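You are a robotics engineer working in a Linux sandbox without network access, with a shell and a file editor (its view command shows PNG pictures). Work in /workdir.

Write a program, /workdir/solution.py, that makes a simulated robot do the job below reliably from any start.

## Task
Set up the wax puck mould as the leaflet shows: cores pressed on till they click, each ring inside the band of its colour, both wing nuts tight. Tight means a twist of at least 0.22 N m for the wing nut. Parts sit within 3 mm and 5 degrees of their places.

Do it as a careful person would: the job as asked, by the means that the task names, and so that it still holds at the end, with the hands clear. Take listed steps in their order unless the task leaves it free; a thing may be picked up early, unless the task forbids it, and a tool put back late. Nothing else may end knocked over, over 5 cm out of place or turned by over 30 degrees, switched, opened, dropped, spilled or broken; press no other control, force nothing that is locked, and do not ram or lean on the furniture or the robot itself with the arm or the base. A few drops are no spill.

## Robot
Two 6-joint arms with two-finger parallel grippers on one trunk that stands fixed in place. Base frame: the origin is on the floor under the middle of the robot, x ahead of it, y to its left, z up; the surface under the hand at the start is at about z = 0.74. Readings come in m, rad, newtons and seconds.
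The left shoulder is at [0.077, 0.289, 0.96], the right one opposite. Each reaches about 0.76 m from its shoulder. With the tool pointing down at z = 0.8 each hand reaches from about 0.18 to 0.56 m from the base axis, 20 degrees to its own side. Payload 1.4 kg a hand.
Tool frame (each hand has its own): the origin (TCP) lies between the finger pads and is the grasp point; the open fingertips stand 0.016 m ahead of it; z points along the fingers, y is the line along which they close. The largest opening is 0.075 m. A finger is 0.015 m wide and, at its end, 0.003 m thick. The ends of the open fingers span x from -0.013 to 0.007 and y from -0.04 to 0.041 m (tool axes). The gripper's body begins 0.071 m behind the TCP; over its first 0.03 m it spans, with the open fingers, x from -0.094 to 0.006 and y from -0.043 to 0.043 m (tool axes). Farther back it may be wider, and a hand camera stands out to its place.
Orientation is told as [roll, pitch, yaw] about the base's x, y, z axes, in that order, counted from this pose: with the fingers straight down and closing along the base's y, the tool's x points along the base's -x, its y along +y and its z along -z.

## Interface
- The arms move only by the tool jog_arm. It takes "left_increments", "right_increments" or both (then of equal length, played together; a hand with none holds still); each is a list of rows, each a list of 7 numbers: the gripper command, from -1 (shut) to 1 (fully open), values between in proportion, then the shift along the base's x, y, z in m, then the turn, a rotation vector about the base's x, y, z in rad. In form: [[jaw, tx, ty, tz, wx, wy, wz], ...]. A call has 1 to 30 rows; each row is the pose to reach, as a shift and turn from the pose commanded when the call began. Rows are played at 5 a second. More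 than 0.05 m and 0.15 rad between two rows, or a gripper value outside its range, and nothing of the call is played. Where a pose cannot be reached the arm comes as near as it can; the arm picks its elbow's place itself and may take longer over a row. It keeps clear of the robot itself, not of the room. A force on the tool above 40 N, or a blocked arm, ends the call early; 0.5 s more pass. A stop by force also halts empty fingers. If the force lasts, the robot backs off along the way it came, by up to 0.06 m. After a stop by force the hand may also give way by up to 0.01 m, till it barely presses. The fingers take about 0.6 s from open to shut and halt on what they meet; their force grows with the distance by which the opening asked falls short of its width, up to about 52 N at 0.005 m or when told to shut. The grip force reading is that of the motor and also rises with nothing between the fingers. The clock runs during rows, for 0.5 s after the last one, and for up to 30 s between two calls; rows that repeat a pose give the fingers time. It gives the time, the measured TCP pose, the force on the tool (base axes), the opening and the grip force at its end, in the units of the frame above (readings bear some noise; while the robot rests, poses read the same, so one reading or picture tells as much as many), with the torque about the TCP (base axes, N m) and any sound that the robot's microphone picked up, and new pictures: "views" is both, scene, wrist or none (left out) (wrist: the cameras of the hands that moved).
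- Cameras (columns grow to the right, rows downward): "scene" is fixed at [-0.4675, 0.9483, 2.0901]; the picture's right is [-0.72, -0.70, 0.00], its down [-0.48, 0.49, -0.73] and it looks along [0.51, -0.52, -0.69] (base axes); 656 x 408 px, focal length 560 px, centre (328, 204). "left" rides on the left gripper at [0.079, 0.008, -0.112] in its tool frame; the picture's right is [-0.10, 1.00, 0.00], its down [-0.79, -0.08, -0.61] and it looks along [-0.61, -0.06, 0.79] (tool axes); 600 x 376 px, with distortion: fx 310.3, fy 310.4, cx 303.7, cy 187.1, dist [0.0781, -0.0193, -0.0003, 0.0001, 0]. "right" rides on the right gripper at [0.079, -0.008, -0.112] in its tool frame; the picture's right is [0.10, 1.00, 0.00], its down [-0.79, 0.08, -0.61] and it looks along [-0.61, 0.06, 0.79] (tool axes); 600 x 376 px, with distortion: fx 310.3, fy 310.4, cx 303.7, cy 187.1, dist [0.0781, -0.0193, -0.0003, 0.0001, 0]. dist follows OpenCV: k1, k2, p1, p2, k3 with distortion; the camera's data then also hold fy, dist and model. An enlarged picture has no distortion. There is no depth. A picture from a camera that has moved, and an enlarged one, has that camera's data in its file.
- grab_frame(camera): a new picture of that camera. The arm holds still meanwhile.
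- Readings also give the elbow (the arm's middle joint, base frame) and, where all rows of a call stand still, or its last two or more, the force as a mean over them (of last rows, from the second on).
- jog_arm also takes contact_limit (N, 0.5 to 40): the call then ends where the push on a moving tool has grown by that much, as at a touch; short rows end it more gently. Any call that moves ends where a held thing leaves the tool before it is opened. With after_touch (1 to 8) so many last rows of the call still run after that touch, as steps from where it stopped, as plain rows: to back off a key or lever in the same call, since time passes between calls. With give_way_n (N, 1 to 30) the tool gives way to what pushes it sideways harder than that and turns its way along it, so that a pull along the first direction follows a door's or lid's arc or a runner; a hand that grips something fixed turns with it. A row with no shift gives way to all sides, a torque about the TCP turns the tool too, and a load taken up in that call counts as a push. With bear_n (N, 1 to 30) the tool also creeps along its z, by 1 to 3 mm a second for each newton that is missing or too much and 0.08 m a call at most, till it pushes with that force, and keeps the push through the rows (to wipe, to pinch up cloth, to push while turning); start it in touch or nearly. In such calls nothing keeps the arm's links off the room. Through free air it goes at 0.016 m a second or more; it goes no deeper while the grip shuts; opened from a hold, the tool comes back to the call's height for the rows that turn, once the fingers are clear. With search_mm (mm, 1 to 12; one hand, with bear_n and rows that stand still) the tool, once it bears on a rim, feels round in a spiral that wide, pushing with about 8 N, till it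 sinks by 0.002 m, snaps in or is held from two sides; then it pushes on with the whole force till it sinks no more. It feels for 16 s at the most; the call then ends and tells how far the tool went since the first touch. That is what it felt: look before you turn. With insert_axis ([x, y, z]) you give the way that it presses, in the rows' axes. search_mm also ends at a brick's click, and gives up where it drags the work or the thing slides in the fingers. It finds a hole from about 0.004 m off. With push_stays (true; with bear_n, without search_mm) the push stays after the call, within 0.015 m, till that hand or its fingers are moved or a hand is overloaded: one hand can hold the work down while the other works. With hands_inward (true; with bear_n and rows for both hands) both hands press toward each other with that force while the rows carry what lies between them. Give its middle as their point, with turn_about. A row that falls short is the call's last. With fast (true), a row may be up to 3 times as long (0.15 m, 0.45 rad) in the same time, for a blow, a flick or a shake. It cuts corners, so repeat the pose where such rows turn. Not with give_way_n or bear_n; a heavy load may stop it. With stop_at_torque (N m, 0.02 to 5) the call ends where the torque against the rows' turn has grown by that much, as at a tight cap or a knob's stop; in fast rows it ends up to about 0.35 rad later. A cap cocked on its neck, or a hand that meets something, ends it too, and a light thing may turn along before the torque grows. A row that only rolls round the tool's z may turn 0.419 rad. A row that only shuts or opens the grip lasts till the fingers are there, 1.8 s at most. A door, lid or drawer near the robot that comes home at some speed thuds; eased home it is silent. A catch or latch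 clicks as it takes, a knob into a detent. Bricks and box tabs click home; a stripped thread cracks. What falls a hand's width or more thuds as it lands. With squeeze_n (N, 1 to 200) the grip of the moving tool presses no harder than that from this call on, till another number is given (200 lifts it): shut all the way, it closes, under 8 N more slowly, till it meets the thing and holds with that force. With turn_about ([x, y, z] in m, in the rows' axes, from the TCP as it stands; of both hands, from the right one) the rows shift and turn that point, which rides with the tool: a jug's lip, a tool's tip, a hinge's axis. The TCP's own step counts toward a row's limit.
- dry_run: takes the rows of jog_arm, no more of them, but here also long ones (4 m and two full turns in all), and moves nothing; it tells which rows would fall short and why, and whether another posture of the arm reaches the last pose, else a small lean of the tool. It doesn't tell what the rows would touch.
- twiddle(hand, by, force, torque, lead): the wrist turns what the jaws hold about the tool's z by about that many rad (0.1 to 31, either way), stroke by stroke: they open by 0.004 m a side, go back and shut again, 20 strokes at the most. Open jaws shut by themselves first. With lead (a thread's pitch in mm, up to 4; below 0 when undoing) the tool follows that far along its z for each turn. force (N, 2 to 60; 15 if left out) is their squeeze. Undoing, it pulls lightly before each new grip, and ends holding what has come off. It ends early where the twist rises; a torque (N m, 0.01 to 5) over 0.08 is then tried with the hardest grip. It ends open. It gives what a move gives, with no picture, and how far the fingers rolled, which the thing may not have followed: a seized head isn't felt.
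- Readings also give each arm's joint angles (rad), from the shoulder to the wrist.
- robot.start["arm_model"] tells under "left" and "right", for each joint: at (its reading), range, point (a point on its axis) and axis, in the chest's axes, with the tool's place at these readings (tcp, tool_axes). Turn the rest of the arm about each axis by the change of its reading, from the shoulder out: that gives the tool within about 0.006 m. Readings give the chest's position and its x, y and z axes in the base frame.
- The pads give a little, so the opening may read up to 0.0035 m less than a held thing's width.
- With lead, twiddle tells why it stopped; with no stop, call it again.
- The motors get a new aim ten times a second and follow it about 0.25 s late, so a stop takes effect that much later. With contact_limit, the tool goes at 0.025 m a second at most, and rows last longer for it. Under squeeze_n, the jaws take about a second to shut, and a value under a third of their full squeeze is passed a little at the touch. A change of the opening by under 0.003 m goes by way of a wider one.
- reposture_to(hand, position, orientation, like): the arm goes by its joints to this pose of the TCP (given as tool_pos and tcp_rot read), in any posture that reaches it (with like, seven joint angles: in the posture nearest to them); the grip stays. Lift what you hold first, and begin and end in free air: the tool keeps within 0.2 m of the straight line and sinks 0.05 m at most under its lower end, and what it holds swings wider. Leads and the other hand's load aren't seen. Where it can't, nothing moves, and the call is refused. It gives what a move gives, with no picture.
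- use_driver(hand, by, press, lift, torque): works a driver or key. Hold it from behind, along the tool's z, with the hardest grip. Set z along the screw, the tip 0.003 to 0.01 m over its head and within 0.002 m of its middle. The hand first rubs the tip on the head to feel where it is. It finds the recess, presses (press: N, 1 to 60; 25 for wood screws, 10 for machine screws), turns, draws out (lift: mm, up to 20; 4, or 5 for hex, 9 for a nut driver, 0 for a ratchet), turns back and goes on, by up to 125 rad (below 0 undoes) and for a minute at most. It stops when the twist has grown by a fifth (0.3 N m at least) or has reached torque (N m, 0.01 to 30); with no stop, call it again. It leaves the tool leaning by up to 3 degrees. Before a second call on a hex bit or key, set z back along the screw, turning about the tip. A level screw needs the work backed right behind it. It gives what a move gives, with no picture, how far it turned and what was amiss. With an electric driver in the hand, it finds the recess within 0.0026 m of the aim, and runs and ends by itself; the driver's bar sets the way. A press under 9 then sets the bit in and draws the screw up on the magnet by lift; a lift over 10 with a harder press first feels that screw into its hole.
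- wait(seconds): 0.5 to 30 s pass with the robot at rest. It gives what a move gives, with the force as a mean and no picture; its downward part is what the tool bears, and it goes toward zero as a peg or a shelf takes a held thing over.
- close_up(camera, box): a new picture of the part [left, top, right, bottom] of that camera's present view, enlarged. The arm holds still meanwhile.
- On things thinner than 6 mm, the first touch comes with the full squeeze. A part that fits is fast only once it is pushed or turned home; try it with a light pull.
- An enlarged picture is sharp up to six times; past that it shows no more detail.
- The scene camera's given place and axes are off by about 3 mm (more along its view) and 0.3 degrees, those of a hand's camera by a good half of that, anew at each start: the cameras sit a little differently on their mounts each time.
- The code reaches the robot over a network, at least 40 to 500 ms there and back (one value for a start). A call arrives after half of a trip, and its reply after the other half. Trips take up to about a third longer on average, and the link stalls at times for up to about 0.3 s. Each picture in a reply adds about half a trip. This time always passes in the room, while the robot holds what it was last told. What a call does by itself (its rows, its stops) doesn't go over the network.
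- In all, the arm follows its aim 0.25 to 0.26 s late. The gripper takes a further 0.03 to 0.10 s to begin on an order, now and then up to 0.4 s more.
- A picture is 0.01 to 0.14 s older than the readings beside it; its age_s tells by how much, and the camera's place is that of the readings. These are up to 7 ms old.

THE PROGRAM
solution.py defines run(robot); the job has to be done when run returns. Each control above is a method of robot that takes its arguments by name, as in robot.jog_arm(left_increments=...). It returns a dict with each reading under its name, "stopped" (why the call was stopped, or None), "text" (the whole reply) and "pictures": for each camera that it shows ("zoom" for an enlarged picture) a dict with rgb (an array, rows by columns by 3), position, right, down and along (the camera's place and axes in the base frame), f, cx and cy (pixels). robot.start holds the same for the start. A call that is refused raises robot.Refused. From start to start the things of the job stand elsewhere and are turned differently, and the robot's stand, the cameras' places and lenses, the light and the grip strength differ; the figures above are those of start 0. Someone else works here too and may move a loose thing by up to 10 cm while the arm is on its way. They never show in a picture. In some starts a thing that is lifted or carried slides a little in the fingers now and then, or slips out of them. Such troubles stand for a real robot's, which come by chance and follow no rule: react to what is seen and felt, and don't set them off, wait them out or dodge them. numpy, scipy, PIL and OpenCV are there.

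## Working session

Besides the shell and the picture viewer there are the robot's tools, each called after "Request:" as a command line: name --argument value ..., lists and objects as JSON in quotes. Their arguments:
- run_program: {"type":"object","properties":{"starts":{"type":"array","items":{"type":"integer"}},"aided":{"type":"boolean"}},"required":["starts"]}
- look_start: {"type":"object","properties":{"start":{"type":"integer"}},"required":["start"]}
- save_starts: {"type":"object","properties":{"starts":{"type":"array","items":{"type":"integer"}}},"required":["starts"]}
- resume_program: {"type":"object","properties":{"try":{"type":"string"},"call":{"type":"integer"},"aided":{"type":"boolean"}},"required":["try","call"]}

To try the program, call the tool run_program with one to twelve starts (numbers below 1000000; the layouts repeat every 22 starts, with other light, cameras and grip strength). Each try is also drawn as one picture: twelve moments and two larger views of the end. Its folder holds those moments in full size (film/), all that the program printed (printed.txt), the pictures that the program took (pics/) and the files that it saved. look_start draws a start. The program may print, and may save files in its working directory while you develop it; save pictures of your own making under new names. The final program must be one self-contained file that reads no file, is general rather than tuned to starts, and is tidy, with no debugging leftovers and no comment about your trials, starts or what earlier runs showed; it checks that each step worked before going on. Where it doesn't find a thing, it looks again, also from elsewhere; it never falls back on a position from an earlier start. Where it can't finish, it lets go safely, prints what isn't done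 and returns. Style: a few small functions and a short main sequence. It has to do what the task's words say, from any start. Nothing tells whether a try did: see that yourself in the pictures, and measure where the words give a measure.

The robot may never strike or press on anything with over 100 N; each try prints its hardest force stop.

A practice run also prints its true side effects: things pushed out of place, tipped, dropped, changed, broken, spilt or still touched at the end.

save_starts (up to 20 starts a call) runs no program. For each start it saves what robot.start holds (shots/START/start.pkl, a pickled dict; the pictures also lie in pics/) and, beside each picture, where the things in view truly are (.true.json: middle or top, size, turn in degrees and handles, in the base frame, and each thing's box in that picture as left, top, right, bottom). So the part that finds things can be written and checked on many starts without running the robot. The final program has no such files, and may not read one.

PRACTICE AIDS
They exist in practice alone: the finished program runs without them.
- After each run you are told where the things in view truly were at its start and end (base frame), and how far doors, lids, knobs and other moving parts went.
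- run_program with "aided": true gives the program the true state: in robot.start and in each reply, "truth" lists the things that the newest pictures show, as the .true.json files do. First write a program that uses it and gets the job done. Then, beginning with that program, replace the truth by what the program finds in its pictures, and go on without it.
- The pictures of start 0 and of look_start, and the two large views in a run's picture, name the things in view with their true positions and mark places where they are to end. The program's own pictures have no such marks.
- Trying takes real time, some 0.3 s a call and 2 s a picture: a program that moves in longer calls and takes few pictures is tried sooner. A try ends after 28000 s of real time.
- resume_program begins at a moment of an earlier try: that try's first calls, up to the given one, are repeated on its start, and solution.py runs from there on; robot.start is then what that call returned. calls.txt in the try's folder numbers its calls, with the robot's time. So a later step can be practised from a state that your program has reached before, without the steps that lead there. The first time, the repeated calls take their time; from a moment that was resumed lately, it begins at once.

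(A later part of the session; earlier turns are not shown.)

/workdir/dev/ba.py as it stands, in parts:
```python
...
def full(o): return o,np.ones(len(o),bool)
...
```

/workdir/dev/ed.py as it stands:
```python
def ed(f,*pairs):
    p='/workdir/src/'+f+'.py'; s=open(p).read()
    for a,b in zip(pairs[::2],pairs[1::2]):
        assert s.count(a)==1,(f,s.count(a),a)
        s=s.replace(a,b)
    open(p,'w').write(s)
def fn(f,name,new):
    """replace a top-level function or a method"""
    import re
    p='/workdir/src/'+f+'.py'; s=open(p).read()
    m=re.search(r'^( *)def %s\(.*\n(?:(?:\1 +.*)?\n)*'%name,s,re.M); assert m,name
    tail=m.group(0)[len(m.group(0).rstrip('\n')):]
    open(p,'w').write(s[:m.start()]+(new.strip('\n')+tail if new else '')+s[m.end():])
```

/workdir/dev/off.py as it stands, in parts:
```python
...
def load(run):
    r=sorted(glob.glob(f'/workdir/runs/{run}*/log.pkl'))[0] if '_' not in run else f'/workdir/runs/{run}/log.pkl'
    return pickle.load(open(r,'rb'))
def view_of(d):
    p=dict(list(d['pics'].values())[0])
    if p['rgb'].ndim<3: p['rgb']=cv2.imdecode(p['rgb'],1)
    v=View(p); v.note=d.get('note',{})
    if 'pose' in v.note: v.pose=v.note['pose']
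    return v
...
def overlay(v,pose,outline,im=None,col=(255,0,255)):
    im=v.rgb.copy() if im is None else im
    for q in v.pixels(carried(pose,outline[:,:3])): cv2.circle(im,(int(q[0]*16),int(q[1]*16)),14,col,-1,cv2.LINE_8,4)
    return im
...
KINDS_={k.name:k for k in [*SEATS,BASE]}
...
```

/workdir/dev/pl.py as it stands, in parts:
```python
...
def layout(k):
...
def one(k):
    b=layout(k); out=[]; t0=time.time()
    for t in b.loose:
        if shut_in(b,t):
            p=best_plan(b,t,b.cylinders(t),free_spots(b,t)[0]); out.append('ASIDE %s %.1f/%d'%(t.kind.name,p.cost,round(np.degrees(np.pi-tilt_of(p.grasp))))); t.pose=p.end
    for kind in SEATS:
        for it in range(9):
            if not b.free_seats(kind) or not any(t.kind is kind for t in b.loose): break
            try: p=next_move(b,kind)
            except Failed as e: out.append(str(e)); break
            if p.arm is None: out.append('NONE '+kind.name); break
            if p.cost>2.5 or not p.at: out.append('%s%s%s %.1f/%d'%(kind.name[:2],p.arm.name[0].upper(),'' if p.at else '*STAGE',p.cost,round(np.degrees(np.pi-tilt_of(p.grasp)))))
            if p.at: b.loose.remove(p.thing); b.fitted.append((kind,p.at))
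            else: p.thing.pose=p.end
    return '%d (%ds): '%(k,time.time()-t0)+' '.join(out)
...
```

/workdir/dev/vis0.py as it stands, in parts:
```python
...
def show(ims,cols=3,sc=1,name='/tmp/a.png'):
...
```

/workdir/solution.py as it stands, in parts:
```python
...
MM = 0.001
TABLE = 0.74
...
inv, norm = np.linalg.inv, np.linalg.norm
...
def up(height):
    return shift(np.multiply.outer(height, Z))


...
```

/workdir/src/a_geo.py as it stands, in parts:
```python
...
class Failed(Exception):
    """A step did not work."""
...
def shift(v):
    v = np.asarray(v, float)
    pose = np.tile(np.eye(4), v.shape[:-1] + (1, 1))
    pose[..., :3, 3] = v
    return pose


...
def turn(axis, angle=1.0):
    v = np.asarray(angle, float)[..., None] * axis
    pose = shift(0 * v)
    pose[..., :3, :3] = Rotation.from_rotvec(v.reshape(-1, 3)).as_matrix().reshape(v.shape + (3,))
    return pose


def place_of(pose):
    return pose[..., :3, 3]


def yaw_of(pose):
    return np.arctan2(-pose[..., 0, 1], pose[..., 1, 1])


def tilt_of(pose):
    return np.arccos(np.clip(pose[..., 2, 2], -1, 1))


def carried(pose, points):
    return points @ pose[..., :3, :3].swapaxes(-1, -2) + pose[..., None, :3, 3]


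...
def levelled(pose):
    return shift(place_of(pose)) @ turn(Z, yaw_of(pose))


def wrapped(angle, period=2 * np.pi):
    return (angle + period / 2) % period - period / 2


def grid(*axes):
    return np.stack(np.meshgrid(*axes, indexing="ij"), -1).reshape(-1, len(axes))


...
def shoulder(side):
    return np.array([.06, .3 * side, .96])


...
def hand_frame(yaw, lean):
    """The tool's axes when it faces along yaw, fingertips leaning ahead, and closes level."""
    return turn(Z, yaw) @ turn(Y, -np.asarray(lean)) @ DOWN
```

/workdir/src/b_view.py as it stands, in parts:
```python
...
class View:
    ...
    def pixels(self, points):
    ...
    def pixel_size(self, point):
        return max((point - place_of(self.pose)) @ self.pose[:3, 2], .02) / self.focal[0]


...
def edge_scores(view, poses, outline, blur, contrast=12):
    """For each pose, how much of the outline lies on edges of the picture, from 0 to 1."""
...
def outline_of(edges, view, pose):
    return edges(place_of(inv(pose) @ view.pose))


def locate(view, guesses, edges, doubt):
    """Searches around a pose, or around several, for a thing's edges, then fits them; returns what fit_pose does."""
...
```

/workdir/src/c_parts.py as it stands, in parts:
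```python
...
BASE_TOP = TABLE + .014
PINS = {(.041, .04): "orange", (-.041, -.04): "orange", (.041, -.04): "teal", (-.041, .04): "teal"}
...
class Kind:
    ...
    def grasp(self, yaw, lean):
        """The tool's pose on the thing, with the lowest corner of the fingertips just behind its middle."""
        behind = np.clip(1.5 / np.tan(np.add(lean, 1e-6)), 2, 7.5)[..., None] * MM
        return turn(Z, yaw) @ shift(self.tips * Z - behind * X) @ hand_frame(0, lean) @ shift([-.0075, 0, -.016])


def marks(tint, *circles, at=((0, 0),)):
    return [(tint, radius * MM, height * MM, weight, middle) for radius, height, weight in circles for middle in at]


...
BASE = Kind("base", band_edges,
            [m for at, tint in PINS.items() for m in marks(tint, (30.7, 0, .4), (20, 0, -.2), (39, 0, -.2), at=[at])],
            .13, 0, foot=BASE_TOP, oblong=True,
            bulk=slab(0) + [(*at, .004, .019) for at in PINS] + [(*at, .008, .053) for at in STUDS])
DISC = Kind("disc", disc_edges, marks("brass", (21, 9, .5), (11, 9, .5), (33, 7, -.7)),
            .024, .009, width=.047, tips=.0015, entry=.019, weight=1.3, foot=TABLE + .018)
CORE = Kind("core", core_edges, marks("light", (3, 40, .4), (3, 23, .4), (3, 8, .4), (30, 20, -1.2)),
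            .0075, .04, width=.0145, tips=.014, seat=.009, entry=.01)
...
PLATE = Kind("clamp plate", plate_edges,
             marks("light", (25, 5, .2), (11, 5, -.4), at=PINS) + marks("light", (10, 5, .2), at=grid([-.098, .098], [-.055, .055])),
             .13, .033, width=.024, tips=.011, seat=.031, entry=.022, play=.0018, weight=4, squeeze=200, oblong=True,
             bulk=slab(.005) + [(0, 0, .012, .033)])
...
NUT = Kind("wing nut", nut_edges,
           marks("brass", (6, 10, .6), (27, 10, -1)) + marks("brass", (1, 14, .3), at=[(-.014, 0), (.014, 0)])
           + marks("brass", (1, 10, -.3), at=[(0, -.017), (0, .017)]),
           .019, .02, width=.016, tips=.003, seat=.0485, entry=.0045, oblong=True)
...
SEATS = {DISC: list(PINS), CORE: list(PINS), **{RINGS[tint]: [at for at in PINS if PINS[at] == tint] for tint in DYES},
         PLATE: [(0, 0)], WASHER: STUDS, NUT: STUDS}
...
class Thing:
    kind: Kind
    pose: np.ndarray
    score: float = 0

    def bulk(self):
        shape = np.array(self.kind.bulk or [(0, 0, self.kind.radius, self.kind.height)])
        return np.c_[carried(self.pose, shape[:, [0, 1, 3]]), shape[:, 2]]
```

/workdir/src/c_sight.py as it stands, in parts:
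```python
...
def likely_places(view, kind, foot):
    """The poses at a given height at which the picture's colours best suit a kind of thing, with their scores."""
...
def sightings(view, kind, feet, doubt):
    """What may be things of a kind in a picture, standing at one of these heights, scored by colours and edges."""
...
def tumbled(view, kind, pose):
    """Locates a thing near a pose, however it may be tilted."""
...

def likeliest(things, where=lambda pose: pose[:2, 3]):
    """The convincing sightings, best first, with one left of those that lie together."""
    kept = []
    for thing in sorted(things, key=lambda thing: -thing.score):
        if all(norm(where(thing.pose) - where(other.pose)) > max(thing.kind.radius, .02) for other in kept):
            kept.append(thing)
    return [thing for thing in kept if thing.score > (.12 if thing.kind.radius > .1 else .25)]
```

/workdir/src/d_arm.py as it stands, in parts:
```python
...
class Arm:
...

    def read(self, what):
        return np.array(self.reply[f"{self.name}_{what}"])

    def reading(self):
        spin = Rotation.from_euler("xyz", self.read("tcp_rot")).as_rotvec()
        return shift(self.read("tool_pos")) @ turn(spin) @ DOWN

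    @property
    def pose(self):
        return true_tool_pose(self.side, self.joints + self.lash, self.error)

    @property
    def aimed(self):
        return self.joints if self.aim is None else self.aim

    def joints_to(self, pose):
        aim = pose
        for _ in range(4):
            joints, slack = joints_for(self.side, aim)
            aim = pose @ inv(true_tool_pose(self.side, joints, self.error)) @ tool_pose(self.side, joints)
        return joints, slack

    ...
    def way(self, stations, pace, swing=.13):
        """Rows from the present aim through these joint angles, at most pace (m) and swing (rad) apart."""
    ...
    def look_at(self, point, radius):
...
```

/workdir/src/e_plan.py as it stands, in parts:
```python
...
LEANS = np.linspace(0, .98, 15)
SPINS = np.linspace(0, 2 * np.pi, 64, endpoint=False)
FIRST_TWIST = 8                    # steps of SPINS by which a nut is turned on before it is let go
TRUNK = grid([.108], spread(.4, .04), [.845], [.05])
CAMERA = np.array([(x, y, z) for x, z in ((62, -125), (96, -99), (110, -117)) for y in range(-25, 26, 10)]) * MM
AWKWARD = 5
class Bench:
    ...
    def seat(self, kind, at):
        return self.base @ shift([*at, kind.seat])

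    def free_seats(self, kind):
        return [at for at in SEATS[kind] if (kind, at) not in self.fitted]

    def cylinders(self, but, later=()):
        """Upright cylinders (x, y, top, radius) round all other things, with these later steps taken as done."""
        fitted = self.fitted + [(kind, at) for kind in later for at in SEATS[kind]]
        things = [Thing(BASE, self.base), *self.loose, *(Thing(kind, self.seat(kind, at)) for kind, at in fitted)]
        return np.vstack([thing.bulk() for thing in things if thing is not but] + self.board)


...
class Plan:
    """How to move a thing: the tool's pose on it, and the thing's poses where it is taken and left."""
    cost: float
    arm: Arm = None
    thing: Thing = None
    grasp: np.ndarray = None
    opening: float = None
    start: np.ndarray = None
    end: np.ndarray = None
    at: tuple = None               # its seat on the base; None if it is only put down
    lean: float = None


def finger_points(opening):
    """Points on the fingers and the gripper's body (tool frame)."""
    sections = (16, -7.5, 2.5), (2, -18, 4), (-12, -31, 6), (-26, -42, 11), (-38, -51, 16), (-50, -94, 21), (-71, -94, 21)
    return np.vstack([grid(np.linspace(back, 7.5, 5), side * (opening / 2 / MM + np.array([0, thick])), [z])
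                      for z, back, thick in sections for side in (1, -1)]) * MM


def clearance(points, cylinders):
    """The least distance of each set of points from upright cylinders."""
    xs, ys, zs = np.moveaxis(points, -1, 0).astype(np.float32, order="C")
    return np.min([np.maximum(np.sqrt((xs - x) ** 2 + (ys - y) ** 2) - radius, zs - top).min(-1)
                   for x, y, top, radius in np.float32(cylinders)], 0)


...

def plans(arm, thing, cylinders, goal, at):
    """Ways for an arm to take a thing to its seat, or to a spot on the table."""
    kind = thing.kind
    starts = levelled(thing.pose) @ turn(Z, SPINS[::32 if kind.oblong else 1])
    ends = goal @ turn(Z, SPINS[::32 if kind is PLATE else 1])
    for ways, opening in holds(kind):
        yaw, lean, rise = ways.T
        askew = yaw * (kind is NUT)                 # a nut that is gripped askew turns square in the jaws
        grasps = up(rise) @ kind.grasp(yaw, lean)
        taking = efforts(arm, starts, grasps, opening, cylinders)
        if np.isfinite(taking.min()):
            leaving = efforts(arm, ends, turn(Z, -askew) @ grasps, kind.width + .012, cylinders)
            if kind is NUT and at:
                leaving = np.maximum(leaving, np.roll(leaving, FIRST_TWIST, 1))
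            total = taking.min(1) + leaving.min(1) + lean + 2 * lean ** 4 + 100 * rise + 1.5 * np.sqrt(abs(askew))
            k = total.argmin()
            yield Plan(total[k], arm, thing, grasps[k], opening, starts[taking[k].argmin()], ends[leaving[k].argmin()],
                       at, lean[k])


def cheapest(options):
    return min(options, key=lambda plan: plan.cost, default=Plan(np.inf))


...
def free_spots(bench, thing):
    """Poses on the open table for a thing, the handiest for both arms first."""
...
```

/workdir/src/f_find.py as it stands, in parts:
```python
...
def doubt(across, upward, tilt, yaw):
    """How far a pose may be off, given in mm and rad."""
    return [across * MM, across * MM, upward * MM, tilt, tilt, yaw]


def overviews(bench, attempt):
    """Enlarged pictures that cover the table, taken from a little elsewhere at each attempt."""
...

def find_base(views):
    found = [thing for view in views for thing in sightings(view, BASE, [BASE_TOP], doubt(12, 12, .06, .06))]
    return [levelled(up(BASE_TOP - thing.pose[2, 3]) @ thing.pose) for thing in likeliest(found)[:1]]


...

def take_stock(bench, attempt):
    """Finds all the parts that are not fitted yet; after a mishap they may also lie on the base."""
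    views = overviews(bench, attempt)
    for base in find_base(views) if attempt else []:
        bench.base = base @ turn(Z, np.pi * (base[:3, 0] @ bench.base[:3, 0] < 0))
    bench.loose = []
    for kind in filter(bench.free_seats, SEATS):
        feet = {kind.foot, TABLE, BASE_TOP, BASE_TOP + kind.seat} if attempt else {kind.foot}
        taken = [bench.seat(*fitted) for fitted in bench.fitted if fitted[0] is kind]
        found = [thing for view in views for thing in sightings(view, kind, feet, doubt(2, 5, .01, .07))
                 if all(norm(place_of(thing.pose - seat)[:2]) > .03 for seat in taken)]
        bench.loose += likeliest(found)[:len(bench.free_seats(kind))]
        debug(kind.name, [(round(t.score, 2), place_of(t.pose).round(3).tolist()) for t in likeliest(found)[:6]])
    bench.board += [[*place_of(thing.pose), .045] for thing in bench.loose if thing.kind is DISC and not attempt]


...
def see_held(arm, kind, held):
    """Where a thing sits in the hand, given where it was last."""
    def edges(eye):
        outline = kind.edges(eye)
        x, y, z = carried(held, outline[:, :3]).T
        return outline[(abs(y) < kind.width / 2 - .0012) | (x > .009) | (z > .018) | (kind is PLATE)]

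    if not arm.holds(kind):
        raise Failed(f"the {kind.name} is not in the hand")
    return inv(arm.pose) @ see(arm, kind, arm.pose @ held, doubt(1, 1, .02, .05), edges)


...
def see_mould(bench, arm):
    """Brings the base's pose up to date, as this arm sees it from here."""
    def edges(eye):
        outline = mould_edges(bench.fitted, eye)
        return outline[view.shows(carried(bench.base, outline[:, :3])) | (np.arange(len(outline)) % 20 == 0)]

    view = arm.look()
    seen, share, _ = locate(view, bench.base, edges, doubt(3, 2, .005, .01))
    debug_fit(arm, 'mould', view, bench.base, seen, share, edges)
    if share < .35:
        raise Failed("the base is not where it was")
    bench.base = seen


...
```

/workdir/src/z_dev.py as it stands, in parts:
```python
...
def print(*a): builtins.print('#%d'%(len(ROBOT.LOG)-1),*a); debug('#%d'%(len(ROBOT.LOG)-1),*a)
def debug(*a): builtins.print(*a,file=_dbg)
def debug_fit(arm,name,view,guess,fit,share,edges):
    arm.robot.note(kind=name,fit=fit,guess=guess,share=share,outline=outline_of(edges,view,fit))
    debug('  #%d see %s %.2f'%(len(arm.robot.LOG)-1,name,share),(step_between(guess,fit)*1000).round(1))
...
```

```bash
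cd /workdir/dev && python3 - <<'E'
from ed import *
fn('f_find','see','''
def see(arm, kind, pose, unsure, edges=None, loose=False):
    """A close look at a thing near a pose: where it is. A loose one is also sought at other tilts."""
    edges, unsure = edges or kind.edges, [*unsure[:5], unsure[5] if kind.oblong else .03]
    view = arm.look_at(place_of(pose @ up(kind.height / 2)), 1.15 * max(kind.radius, kind.height / 2) + 3 * unsure[0])
    rough = locate(view, pose, edges, unsure)[0]
    seen, share, _ = locate(view, rough, edges, np.minimum(unsure, doubt(1, 1, .02, .05)))
    if loose and (share < .5 or tilt_of(pose) > 1):
        other, better, _ = tumbled(view, kind, pose)
        seen, share = (other, better) if better > max(share, .4) else (seen, share)
    debug_fit(arm, kind.name, view, pose, seen, share, edges)
    if share < .3:
        raise Failed(f"the {kind.name} is not where it was")
    return seen if kind.oblong else seen @ turn(Z, -yaw_of(inv(pose) @ seen))
''')
ed('f_find','arm.pose @ held, doubt(1, 1, .02, .05), edges)','arm.pose @ held, doubt(2.5, 2.5, .04, .3 if kind is NUT else .05), edges)')
ed('c_sight','''def likeliest(''','''def fallen_sightings(view, kind, known):
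    """What may be a thing of this kind that lies anyhow and on anything, other than the known things."""
    blob = replace(kind, marks=[(tint, radius, 0, weight, at) for tint, radius, _, weight, at in kind.marks])
    found = []
    for tint, middle in likely_places(view, blob, TABLE + .022):
        apart = [norm(view.pixels(place_of(middle)) - view.pixels(thing.middle)) for thing in known]
        if min(apart, default=np.inf) * view.pixel_size(place_of(middle)) > .015:
            pose, share, _ = tumbled(view, kind, middle @ up(-kind.height / 2))
            found.append(Thing(kind, pose, min(tint, 1) * share * edge_scores(view, pose, outline_of(kind.edges, view, pose), 1)))
    return found


def likeliest(''')
ed('c_parts','''    def bulk(self):
        shape''','''    @property
    def middle(self):
        return place_of(self.pose @ up(self.kind.height / 2))

    def bulk(self):
        shape''')
E
cat > t5.py <<'E'
from off import *
TN={'disc':'stamp disc','core':'mould core','orange ring':'mould ring','teal ring':'mould ring','washer':'thick washer','wing nut':'wing nut','clamp plate':'clamp plate'}
def survey(L,k0):
    k=next(k for k in range(k0,len(L)) if 'state' in L[k][2].get('note',{})); st=pickle.loads(L[k][2]['note']['state'])
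    ks=[j for j in range(k+1,k+30) if j<len(L) and 'pics' in L[j][2]][:16]
    return st,ks
if __name__=='__main__':
  ims=[]
  for run,k0,kind in ('032_start3',244,CORE),('032_start19',92,DISC),('027_start0',151,DISC):
    L=load(run); st,ks=survey(L,k0); V=[view_of(L[k][2]) for k in ks]
    print(run,ks[0],{(tuple(t['centre']),t['tilt']) for k in ks for t in L[k][2].get('truth') or [] if t['name']==TN[kind.name] and t['tilt']>3})
    known=[Thing(KINDS_[n],st['base']@shift([*at,KINDS_[n].seat])) for n,at in st['fitted'] if n==kind.name]
    t0=time.time(); up_=likeliest([t for v in V for t in sightings(v,kind,{kind.foot,TABLE},doubt(2,5,.01,.07))]); print([(round(t.score,2),t.middle) for t in up_],time.time()-t0)
    known+=[t for t in up_ if t.score>.5]
    for k,v in zip(ks,V):
        t0=time.time(); F=fallen_sightings(v,kind,known)
        if F: print(' ',k,'%.1fs'%(time.time()-t0),[('%.2f'%t.score,(t.middle*1000).round().tolist(),round(np.degrees(tilt_of(t.pose)))) for t in F])
        for t in F:
            if t.score>.3:
                c=np.clip(v.pixels(t.middle).astype(int),80,v.size-80); ims.append(overlay(v,t.pose,outline_of(kind.edges,v,t.pose))[c[1]-80:c[1]+80,c[0]-80:c[0]+80].astype(np.uint8))
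  show(ims,6,1.5)
E
python3 t5.py
```

```text
032_start3 271 {((0.533, -0.04, 0.766), 108)}
[(np.float64(0.42), array([ 0.42, -0.04,  0.76])), (np.float64(0.34), array([ 0.51, -0.12,  0.76])), (np.float64(0.28), array([0.83, 0.43, 0.76]))] 2.8666868209838867
  271 15.9s [('0.39', [687.0, 266.0, 774.0], 47), ('0.40', [732.0, 278.0, 753.0], 50), ('0.30', [548.0, 181.0, 781.0], 36), ('0.23', [719.0, 243.0, 758.0], 67), ('0.34', [669.0, 31.0, 779.0], 116), ('0.21', [540.0, 308.0, 782.0], 33), ('0.15', [696.0, 137.0, 752.0], 39), ('0.11', [545.0, 290.0, 759.0], 31)]
  272 9.8s [('0.30', [829.0, 428.0, 754.0], 124), ('0.23', [818.0, 485.0, 757.0], 61), ('0.12', [831.0, 723.0, 759.0], 82), ('0.16', [702.0, 671.0, 782.0], 65), ('0.09', [555.0, 324.0, 753.0], 39)]
  274 15.6s [('0.33', [497.0, 295.0, 765.0], 36), ('0.34', [495.0, 303.0, 800.0], 87), ('0.29', [464.0, -6.0, 742.0], 45), ('0.26', [577.0, 157.0, 752.0], 49), ('0.29', [549.0, 171.0, 772.0], 55), ('0.27', [547.0, 311.0, 765.0], 44), ('0.33', [542.0, 290.0, 763.0], 44), ('0.28', [489.0, -3.0, 774.0], 32)]
  275 14.6s [('0.26', [502.0, 317.0, 763.0], 48), ('0.19', [435.0, 377.0, 750.0], 23), ('0.30', [546.0, 318.0, 758.0], 45), ('0.27', [466.0, 423.0, 744.0], 32), ('0.10', [687.0, 681.0, 776.0], 80), ('0.10', [640.0, 677.0, 779.0], 95), ('0.12', [473.0, 393.0, 759.0], 125)]
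  277 15.2s [('0.27', [361.0, -10.0, 743.0], 54), ('0.32', [509.0, 303.0, 776.0], 51), ('0.32', [423.0, -25.0, 754.0], 43), ('0.24', [488.0, -8.0, 770.0], 40), ('0.22', [535.0, 287.0, 739.0], 37), ('0.07', [451.0, -77.0, 741.0], 91), ('0.19', [341.0, 205.0, 781.0], 78), ('0.14', [338.0, 94.0, 756.0], 107)]
  278 14.5s [('0.29', [508.0, 305.0, 774.0], 54), ('0.31', [433.0, 388.0, 789.0], 56), ('0.32', [463.0, 419.0, 757.0], 24), ('0.26', [378.0, 320.0, 765.0], 77), ('0.36', [335.0, 332.0, 779.0], 82), ('0.37', [539.0, 320.0, 762.0], 52), ('0.35', [335.0, 332.0, 782.0], 75), ('0.08', [566.0, 688.0, 772.0], 66)]
  280 14.3s [('0.33', [347.0, -14.0, 741.0], 60), ('0.25', [335.0, 179.0, 777.0], 48), ('0.31', [342.0, 212.0, 763.0], 119), ('0.31', [367.0, 208.0, 757.0], 118), ('0.24', [336.0, 308.0, 767.0], 123), ('0.27', [367.0, 146.0, 754.0], 68), ('0.20', [386.0, 301.0, 747.0], 48), ('0.15', [333.0, 89.0, 764.0], 37)]
  281 13.6s [('0.17', [434.0, 678.0, 758.0], 51), ('0.30', [320.0, 317.0, 768.0], 89), ('0.26', [381.0, 319.0, 753.0], 73), ('0.25', [248.0, 631.0, 739.0], 43), ('0.15', [243.0, 613.0, 761.0], 55), ('0.23', [379.0, 672.0, 764.0], 97), ('0.20', [344.0, 621.0, 754.0], 72), ('0.24', [273.0, 632.0, 739.0], 39)]
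  284 14.4s [('0.42', [826.0, -555.0, 780.0], 106), ('0.19', [776.0, -299.0, 754.0], 106), ('0.18', [734.0, -299.0, 780.0], 112), ('0.14', [654.0, -353.0, 747.0], 108), ('0.22', [737.0, -463.0, 763.0], 21), ('0.20', [585.0, -335.0, 766.0], 62), ('0.29', [611.0, -351.0, 790.0], 96), ('0.27', [614.0, -436.0, 769.0], 35)]
  285 15.4s [('0.81', [528.0, -38.0, 765.0], 108), ('0.20', [505.0, -109.0, 769.0], 37), ('0.32', [781.0, -108.0, 747.0], 95), ('0.32', [740.0, -141.0, 761.0], 96), ('0.33', [624.0, -274.0, 759.0], 56), ('0.21', [587.0, -335.0, 763.0], 114), ('0.36', [564.0, -63.0, 733.0], 54), ('0.34', [775.0, -289.0, 765.0], 98)]
  287 15.1s [('0.26', [590.0, -429.0, 797.0], 81), ('0.07', [663.0, -295.0, 758.0], 27), ('0.23', [645.0, -359.0, 750.0], 40), ('0.18', [586.0, -335.0, 762.0], 56), ('0.18', [576.0, -335.0, 777.0], 57), ('0.31', [606.0, -351.0, 789.0], 95), ('0.16', [681.0, -421.0, 756.0], 105), ('0.14', [621.0, -395.0, 775.0], 94)]
  288 13.3s [('0.41', [641.0, -134.0, 749.0], 41), ('0.42', [653.0, -122.0, 743.0], 55), ('0.90', [528.0, -37.0, 764.0], 108), ('0.42', [634.0, -202.0, 750.0], 39), ('0.26', [568.0, -64.0, 751.0], 113), ('0.34', [616.0, -275.0, 767.0], 57), ('0.46', [573.0, -216.0, 750.0], 36)]
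  290 2.1s [('0.25', [479.0, -553.0, 737.0], 41)]
  291 11.7s [('0.20', [360.0, -164.0, 753.0], 110), ('0.18', [347.0, -59.0, 787.0], 106), ('0.27', [363.0, -74.0, 753.0], 39), ('0.22', [471.0, -38.0, 743.0], 36), ('0.20', [474.0, -41.0, 748.0], 59), ('0.33', [478.0, -142.0, 796.0], 61)]
  294 12.3s [('0.30', [330.0, 62.0, 766.0], 105), ('0.23', [354.0, -165.0, 756.0], 69), ('0.30', [380.0, -67.0, 739.0], 110), ('0.15', [341.0, -51.0, 778.0], 85), ('0.15', [360.0, 56.0, 761.0], 47), ('0.15', [331.0, -116.0, 745.0], 29), ('0.13', [393.0, -119.0, 743.0], 30)]
032_start19 96 {((0.458, -0.146, 0.753), 158)}
[(np.float64(0.81), array([0.49, 0.04, 0.75])), (np.float64(0.8), array([0.48, 0.11, 0.75])), (np.float64(0.68), array([ 0.5 , -0.13,  0.75])), (np.float64(0.46), array([ 0.45, -0.14,  0.75]))] 1.3436710834503174
  102 3.3s [('0.38', [439.0, -136.0, 748.0], 22)]
  113 3.7s [('0.74', [448.0, -137.0, 744.0], 20)]
  116 3.5s [('0.85', [450.0, -136.0, 744.0], 30)]
027_start0 155 {((0.484, -0.055, 0.758), 180), ((0.479, 0.175, 0.758), 21)}
[(np.float64(0.7), array([ 0.49, -0.06,  0.75])), (np.float64(0.59), array([ 0.52, -0.1 ,  0.75])), (np.float64(0.54), array([ 0.53, -0.02,  0.75]))] 1.245603322982788
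  158 3.5s [('0.62', [486.0, 182.0, 759.0], 20)]
  161 7.1s [('0.52', [486.0, 183.0, 759.0], 21), ('0.09', [499.0, -14.0, 754.0], 45)]
```

View /tmp/a.png

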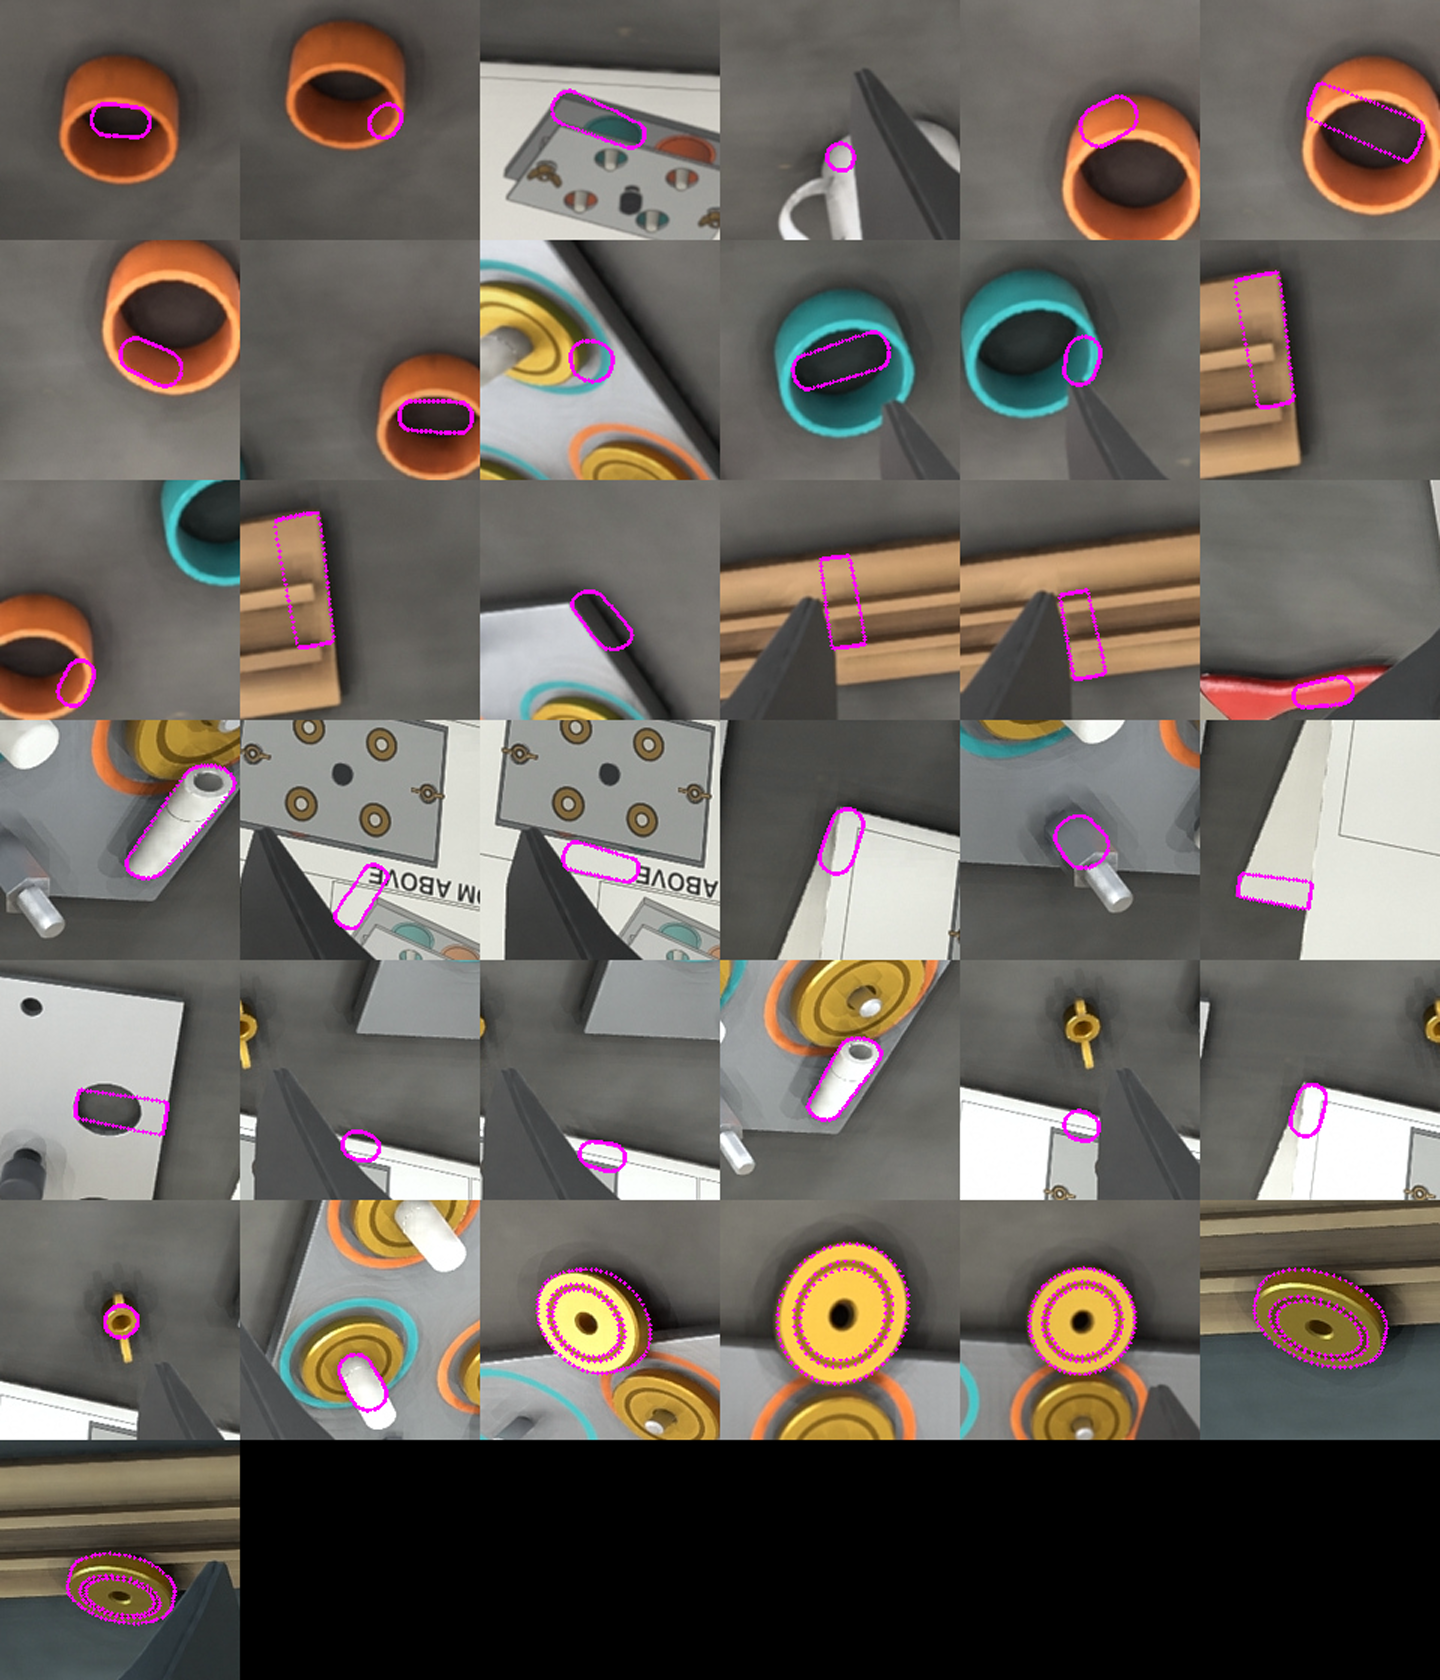

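```bash
cd /workdir/dev && python3 - <<'E'
from ed import *
ed('a_geo','''def wrapped(''','''def rested(pose):
    """The pose, set level if it nearly is."""
    return levelled(pose) if tilt_of(pose) < .08 else pose


def wrapped(''')
ed('c_parts','''    score: float = 0
''','''    score: float = 0
    fallen: bool = False
''','''    def bulk(self):
        shape''','''    @property
    def lying(self):
        return tilt_of(self.pose) > 1

    def bulk(self):
        shape''',
'''

def marks(''','''
    def side_grasp(self, lean):
        """The tool's pose on the thing when it lies on its side, with the fingertips just past its axis."""
        past = np.sign(lean) * (.006 - .0075 * abs(np.cos(lean)))
        return shift(np.outer(past, X) + .62 * self.height * Z) @ hand_frame(0, lean) @ up(-.016)

    def floor(self, pose):
        """The height of its lowest point."""
        return pose[2, 3] + min(pose[2, 2], 0) * self.height - self.radius * np.sin(tilt_of(pose))


def marks(''')
fn('c_sight','sightings','''
def scored(view, kind, tint, pose, share, _):
    return Thing(kind, pose, min(tint, 1) * share * edge_scores(view, pose, outline_of(kind.edges, view, pose), 1))


def sightings(view, kind, feet, doubt):
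    """What may be things of a kind in a picture, standing at one of these heights, scored by colours and edges."""
    found = [scored(view, kind, tint, *locate(view, guess, kind.edges, doubt))
             for foot in feet for tint, guess in likely_places(view, kind, foot)]
    return likeliest(found, lambda point: view.pixels(point) * view.pixel_size(found[0].middle))
''')
fn('c_sight','fallen_sightings','''
def fallen_sightings(view, kind, known):
    """What may be things of a kind, other than the known ones, that lie anyhow and on anything."""
    blob = replace(kind, marks=[(tint, radius, 0, weight, at) for tint, radius, _, weight, at in kind.marks])
    for level in {.009, max(kind.seat, .009)}:
        for tint, middle in likely_places(view, blob, BASE_TOP + level):
            point = place_of(middle)
            apart = [norm(view.pixels(point) - view.pixels(thing.middle)) * view.pixel_size(point) for thing in known]
            if min(apart, default=1) > .015 and norm(abs(point[:2]) - shoulder(1)[:2]) < .7:
                thing = scored(view, kind, tint, *tumbled(view, kind, middle @ up(-kind.height / 2)))
                yield Thing(kind, rested(thing.pose), thing.score - .15, True)
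''')
ed('c_sight','where=lambda pose: pose[:2, 3]','where=lambda point: point[:2]','where(thing.pose) - where(other.pose)','where(thing.middle) - where(other.middle)')
ed('f_find','if loose and (share < .5 or tilt_of(pose) > 1):','if loose and (share < (.3 if kind is PLATE else .6) or tilt_of(pose) > .08):',
'if better > max(share, .4) else','if better > max(share + .03, .4) else')
fn('f_find','find_base','''
def find_base(views, kind=BASE):
    """The base's pose, in a list that is empty if it is not found; it may also be told by the plate on it."""
    found = [thing for view in views for thing in sightings(view, kind, [BASE_TOP + kind.seat], doubt(12, 12, .06, .06))]
    return [levelled(up(BASE_TOP - thing.pose[2, 3]) @ thing.pose) for thing in likeliest(found)[:1]]
''')
fn('f_find','take_stock','''
def find_parts(bench, views, kind, mishap):
    """The loose parts of a kind; after a mishap they may have fallen anywhere."""
    wanted, feet = len(bench.free_seats(kind)), {kind.foot, TABLE if mishap else kind.foot}
    found = likeliest(thing for view in views for thing in sightings(view, kind, feet, doubt(2, 5, .01, .07))
                      if (abs(place_of(inv(bench.base) @ thing.pose))[:2] > [.115, .076]).any())
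    known = [thing for thing in found if thing.score > .6]
    if mishap and len(known if kind is bench.open_steps()[0] else found) < wanted:
        known += [Thing(kind, bench.seat(kind, at)) for at in SEATS[kind] if (kind, at) in bench.fitted]
        found = likeliest(found + [thing for view in views for thing in fallen_sightings(view, kind, known)])
    debug(kind.name, [(round(t.score, 2), place_of(t.pose).round(3).tolist(), *[round(tilt_of(t.pose), 2)] * t.fallen) for t in found[:6]])
    return found[:wanted]


def take_stock(bench, attempt):
    """Looks over the table for all that is left to fit, and after a mishap for the base too."""
    views = overviews(bench, attempt)
    for base in find_base(views, BASE if bench.free_seats(PLATE) else PLATE) if attempt else []:
        if norm(place_of(base - bench.base)) < .12:
            bench.base = base @ turn(Z, np.pi * (base[:3, 0] @ bench.base[:3, 0] < 0))
    bench.loose = [thing for kind in bench.open_steps() for thing in find_parts(bench, views, kind, attempt > 0)]
    bench.board = bench.board or [[*place_of(thing.pose), .045] for thing in bench.loose if thing.kind is DISC]
''')
ed('f_find','''    seen, share, _ = locate(view, bench.base, edges, doubt(3, 2, .005, .01))
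''','''    seen, share, _ = locate(view, bench.base, edges, doubt(3, 2, .005, .01))
    if share < .45:
        rough = locate(view, bench.base, edges, doubt(8, 2, .005, .06))[0]
        seen, share, _ = locate(view, rough, edges, doubt(3, 2, .005, .01))
''')
ed('e_plan','''    def cylinders(self''','''    def open_steps(self):
        return [kind for kind in SEATS if self.free_seats(kind)]

    def cylinders(self''')
fn('e_plan','efforts','''
def efforts(arm, kind, poses, grasps, opening, cylinders):
    """How awkward each grasp (rows) is on a thing in each of these poses (columns); infinite if it can't be had."""
    tools, centre, floor = poses @ grasps[:, None], place_of(poses[0]), kind.floor(poses[0])
    leeway = np.minimum(arm.leeway(tools), arm.leeway(up(.03) @ tools))
    cost, within = np.full(leeway.shape, np.inf), (leeway > .003) & (tools[..., 2, 2] < -.5)
    if within.any():
        apart, tools = norm(cylinders[:, :2] - centre[:2], axis=1), tools[within]
        beside = (apart > .005) & (apart < .17) & (cylinders[:, 2] > floor + .006)
        fingers, camera = carried(tools, finger_points(opening)), carried(tools, CAMERA)
        room = np.min([clearance(fingers, [*cylinders[beside], *TRUNK]), clearance(camera, [*cylinders, *TRUNK]),
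                       camera[..., 2].min(1) - TABLE], 0)
        cost[within] = (2 * np.exp(-leeway[within] / .012) + 8 * np.exp(-np.maximum(room, -.008) / .004)
                        + 2 * np.maximum(floor - fingers[..., 2].min(1), 0) / MM + 5 * abs(tools[:, 2, 1])
                        + abs(arm.joints_to(tools)[0][:, 4:]) @ [.4, .15])
    return cost
''')
fn('e_plan','holds','''
def holds(thing):
    """Sets of grasps on a thing: the tool's poses on it, the opening, how far each is askew, and its drawback."""
    kind = thing.kind
    if thing.lying:
        lean, rise = grid(np.outer([1, -1], np.r_[LEANS[9:], 1.25, 1.57, 1.9, 2.2]).ravel(), [-.012, 0, .008]).T
        yield up(rise) @ kind.side_grasp(lean), kind.width + .01, 0 * lean, 100 * abs(rise)
        return
    square = grid(SPINS[:32] if kind is PLATE else [0], LEANS, [0, .009] if kind.height > .03 else [0])
    slanted = [(grid([-1, -.7, -.35, .35, .7, 1], LEANS, [0]), .05)] if kind is NUT else []
    for ways, opening in [(square, kind.width + .014)] + slanted:
        yaw, lean, rise = ways.T
        askew = yaw * (kind is NUT)                 # a nut that is gripped askew turns square in the jaws
        yield up(rise) @ kind.grasp(yaw, lean), opening, askew, lean + 2 * lean ** 4 + 100 * rise + 1.5 * np.sqrt(abs(askew))
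''')
fn('e_plan','plans','''
def plans(arm, thing, cylinders, goal, at):
    """Ways for an arm to take a thing to its seat, or to a spot on the table."""
    kind = thing.kind
    starts = rested(thing.pose) @ turn(Z, SPINS[::32 if kind.oblong else 1])
    ends = goal @ turn(Z, SPINS[::32 if kind is PLATE else 1])
    for grasps, opening, askew, drawback in [] if thing.lying and at else holds(thing):
        taking = efforts(arm, kind, starts, grasps, opening, cylinders)
        if np.isfinite(taking.min()):
            leaving = efforts(arm, kind, ends, turn(Z, -askew) @ grasps, kind.width + .012, cylinders)
            if kind is NUT and at:
                leaving = np.maximum(leaving, np.roll(leaving, FIRST_TWIST, 1))
            total = taking.min(1) + leaving.min(1) + drawback
            k = total.argmin()
            yield Plan(total[k], arm, thing, grasps[k], opening, starts[taking[k].argmin()], ends[leaving[k].argmin()], at)
''')
ed('e_plan','''    lean: float = None
''','''
    @property
    def lean(self):
        return np.pi - tilt_of(self.grasp)
''')
fn('e_plan','next_move','''
def detours(bench, thing, at):
    """First legs of ways to a seat by way of the table, each with the cost of the whole way."""
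    kind, cylinders, spots = thing.kind, bench.cylinders(thing), free_spots(bench, thing)
    for spot in spots[::len(spots) // 20 + 1] if thing.lying else spots[:36:3]:
        onward = 2 + best_plan(bench, Thing(kind, spot), cylinders, bench.seat(kind, at), at).cost
        yield best_plan(bench, thing, cylinders, spot, extra=onward)
        for yaw in SPINS[::16] if thing.lying else []:          # it may first be laid where it is easy to stand up
            laid = spot @ up(kind.radius) @ turn(Z, yaw) @ turn(Y, np.pi / 2) @ up(-kind.height / 2)
            standing_up = best_plan(bench, Thing(kind, laid), cylinders, spot, extra=2 + onward).cost
            yield best_plan(bench, thing, cylinders, laid, extra=standing_up)


def next_move(bench, kind):
    """Plans the next move for this kind of part: that of a fallen one, or else the hardest."""
    things, seats = [thing for thing in bench.loose if thing.kind is kind], bench.free_seats(kind)
    if not things:
        raise Failed(f"no loose {kind.name} is in sight")
    direct = [[best_plan(bench, thing, bench.cylinders(thing), bench.seat(kind, at), at) for at in seats] for thing in things]
    pairs = zip(*linear_sum_assignment([[min(plan.cost, 999) for plan in row] for row in direct]))
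    row, column = max(pairs, key=lambda pair: (things[pair[0]].fallen, direct[pair[0]][pair[1]].cost))
    plan = direct[row][column]
    return plan if plan.cost < AWKWARD else cheapest([plan, *detours(bench, things[row], seats[column])])
''')
fn('e_plan','best_plan','''
def best_plan(bench, thing, cylinders, goal, at=None, extra=0):
    plan = cheapest(plan for arm in bench.arms if extra < np.inf for plan in plans(arm, thing, cylinders, goal, at))
    return replace(plan, cost=plan.cost + extra)
''')
E
cat > t6.py <<'E'
from pl import *
def desc(p):
    if p.arm is None: return 'NONE'
    a,b=p.start@p.grasp,p.end@p.grasp; L=lambda T:round(np.degrees(np.arcsin(-T[2,0])))
    return '%s %.1f %d>%d%s'%(p.arm.name[0],p.cost,L(a),L(b),' seat' if p.at else ' laid' if tilt_of(p.end)>1 else ' up')
def one(k):
    rng=np.random.default_rng(k); out=[]; t0=time.time()
    for trial in range(2):
        b=layout(k); b.loose=[t for t in b.loose if t.kind is not DISC]; b.fitted=[(DISC,at) for at in PINS]
        cores=[t for t in b.loose if t.kind is CORE]; t=cores[0]
        for c,at in zip(cores[1:1+rng.integers(4)],PINS): b.loose.remove(c); b.fitted.append((CORE,at))
        while 1:
            P=shift(place_of(t.pose)+rng.normal(0,.04,3)*[1,1,0]) if trial else b.base@shift(rng.uniform(-1,1,3)*[.1,.06,0])
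            P=P@up(.0072)@turn(Z,rng.uniform(0,7))@turn(Y,np.pi/2)@up(-.02)
            cyl=b.cylinders(t); cyl=cyl[cyl[:,2]>P[2,3]-.004]
            if clearance(carried(P,grid([0],[0],[0,.01,.02,.03,.04]))[None]*[1,1,0],cyl)[0]>.007: break
        t.pose=P; t.fallen=True
        for it in range(4):
            p=next_move(b,CORE); out.append(desc(p))
            if p.at or p.arm is None: break
            t.pose=p.end
        out.append('|')
    return '%d (%ds): '%(k,time.time()-t0)+', '.join(out)
from multiprocessing import Pool
for r in Pool(2).imap(one,[int(a) for a in sys.argv[1:]]): print(r)
E
time python3 t6.py 0 1 2 3 4 5
```

```text
Still running in the background as job /tmp/bash_jobs.1000/eb4010c94dda (pid 6544).
```

```bash
cat /tmp/bash_jobs.1000/eb4010c94dda/stdout /tmp/bash_jobs.1000/eb4010c94dda/stderr; kill -- -$(cat /tmp/bash_jobs.1000/eb4010c94dda/pid); cd /workdir/dev; cat > t7.py <<'E'
from pl import *
import cProfile,pstats
b=layout(0); t=[t for t in b.loose if t.kind is CORE][0]; t.pose=t.pose@up(.0072)@turn(Y,np.pi/2)@up(-.02)
sp=free_spots(b,t); print(len(sp))
pr=cProfile.Profile(); pr.enable()
for s in sp[:5]: print(best_plan(b,t,b.cylinders(t),s).cost)
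pr.disable(); pstats.Stats(pr).sort_stats('cumtime').print_stats(12)
E
timeout 100 python3 t7.py | cut -c1-140
```

```text
0 (129s): l 8.8 42>-48 up, r 0.6 24>24 seat, |, r 4.7 -34>56 up, r 0.3 12>12 seat, |
1 (185s): l 7.7 36>36 laid, r 3.8 -38>52 up, l 0.7 28>28 seat, |, r 3.8 46>-44 up, l 1.1 36>36 seat, |
2 (123s): l 9.6 50>-40 up, l 0.4 16>16 seat, |, l 2.9 -38>52 up, l 0.3 12>12 seat, |
3 (167s): r 8.1 19>19 laid, r 2.8 -38>52 up, r 0.3 8>8 seat, |, r 3.0 46>-44 up, r 0.1 0>0 seat, |
4 (172s): r 6.8 46>-44 up, r 0.1 0>0 seat, |, r 6.8 36>36 laid, r 2.7 -38>52 up, r 0.1 0>0 seat, |
5 (232s): l 10.0 36>36 laid, r 4.0 46>-44 up, l 1.0 32>32 seat, |, r 6.4 19>19 laid, l 4.0 46>-44 up, l 1.0 32>32 seat, |

real	9m45.444s
user	16m38.636s
sys	0m2.389s
150
0.9291690032615125
0.9313486567230485
1.0140796416284297
1.94971628308375
0.9458506149074215
         219822 function calls (219802 primitive calls) in 2.119 seconds

   Ordered by: cumulative time
   List reduced from 146 to 12 due to restriction <12>

   ncalls  tottime  percall  cumtime  percall filename:lineno(function)
        5    0.000    0.000    2.116    0.423 /workdir/src/e_plan.py:121(best_plan)
        5    0.000    0.000    2.116    0.423 /workdir/src/e_plan.py:117(cheapest)
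     25/5    0.000    0.000    2.116    0.423 {built-in method builtins.min}
       15    0.000    0.000    2.116    0.141 /workdir/src/e_plan.py:122(<genexpr>)
       20    0.004    0.000    2.116    0.106 /workdir/src/e_plan.py:101(plans)
       20    0.016    0.001    2.106    0.105 /workdir/src/e_plan.py:69(efforts)
       60    0.049    0.001    1.868    0.031 /workdir/src/d_arm.py:37(joints_to)
       40    0.004    0.000    1.693    0.042 /workdir/src/d_arm.py:44(leeway)
      480    0.502    0.001    1.184    0.002 /workdir/src/a_geo.py:110(tool_pose)
      240    0.073    0.000    0.726    0.003 /workdir/src/a_geo.py:138(true_tool_pose)
     3410    0.612    0.000    0.719    0.000 /workdir/src/a_geo.py:37(turn)
      240    0.169    0.001    0.275    0.001 /workdir/src/a_geo.py:117(joints_for)

bash: kill: (-6544) - No such process
```

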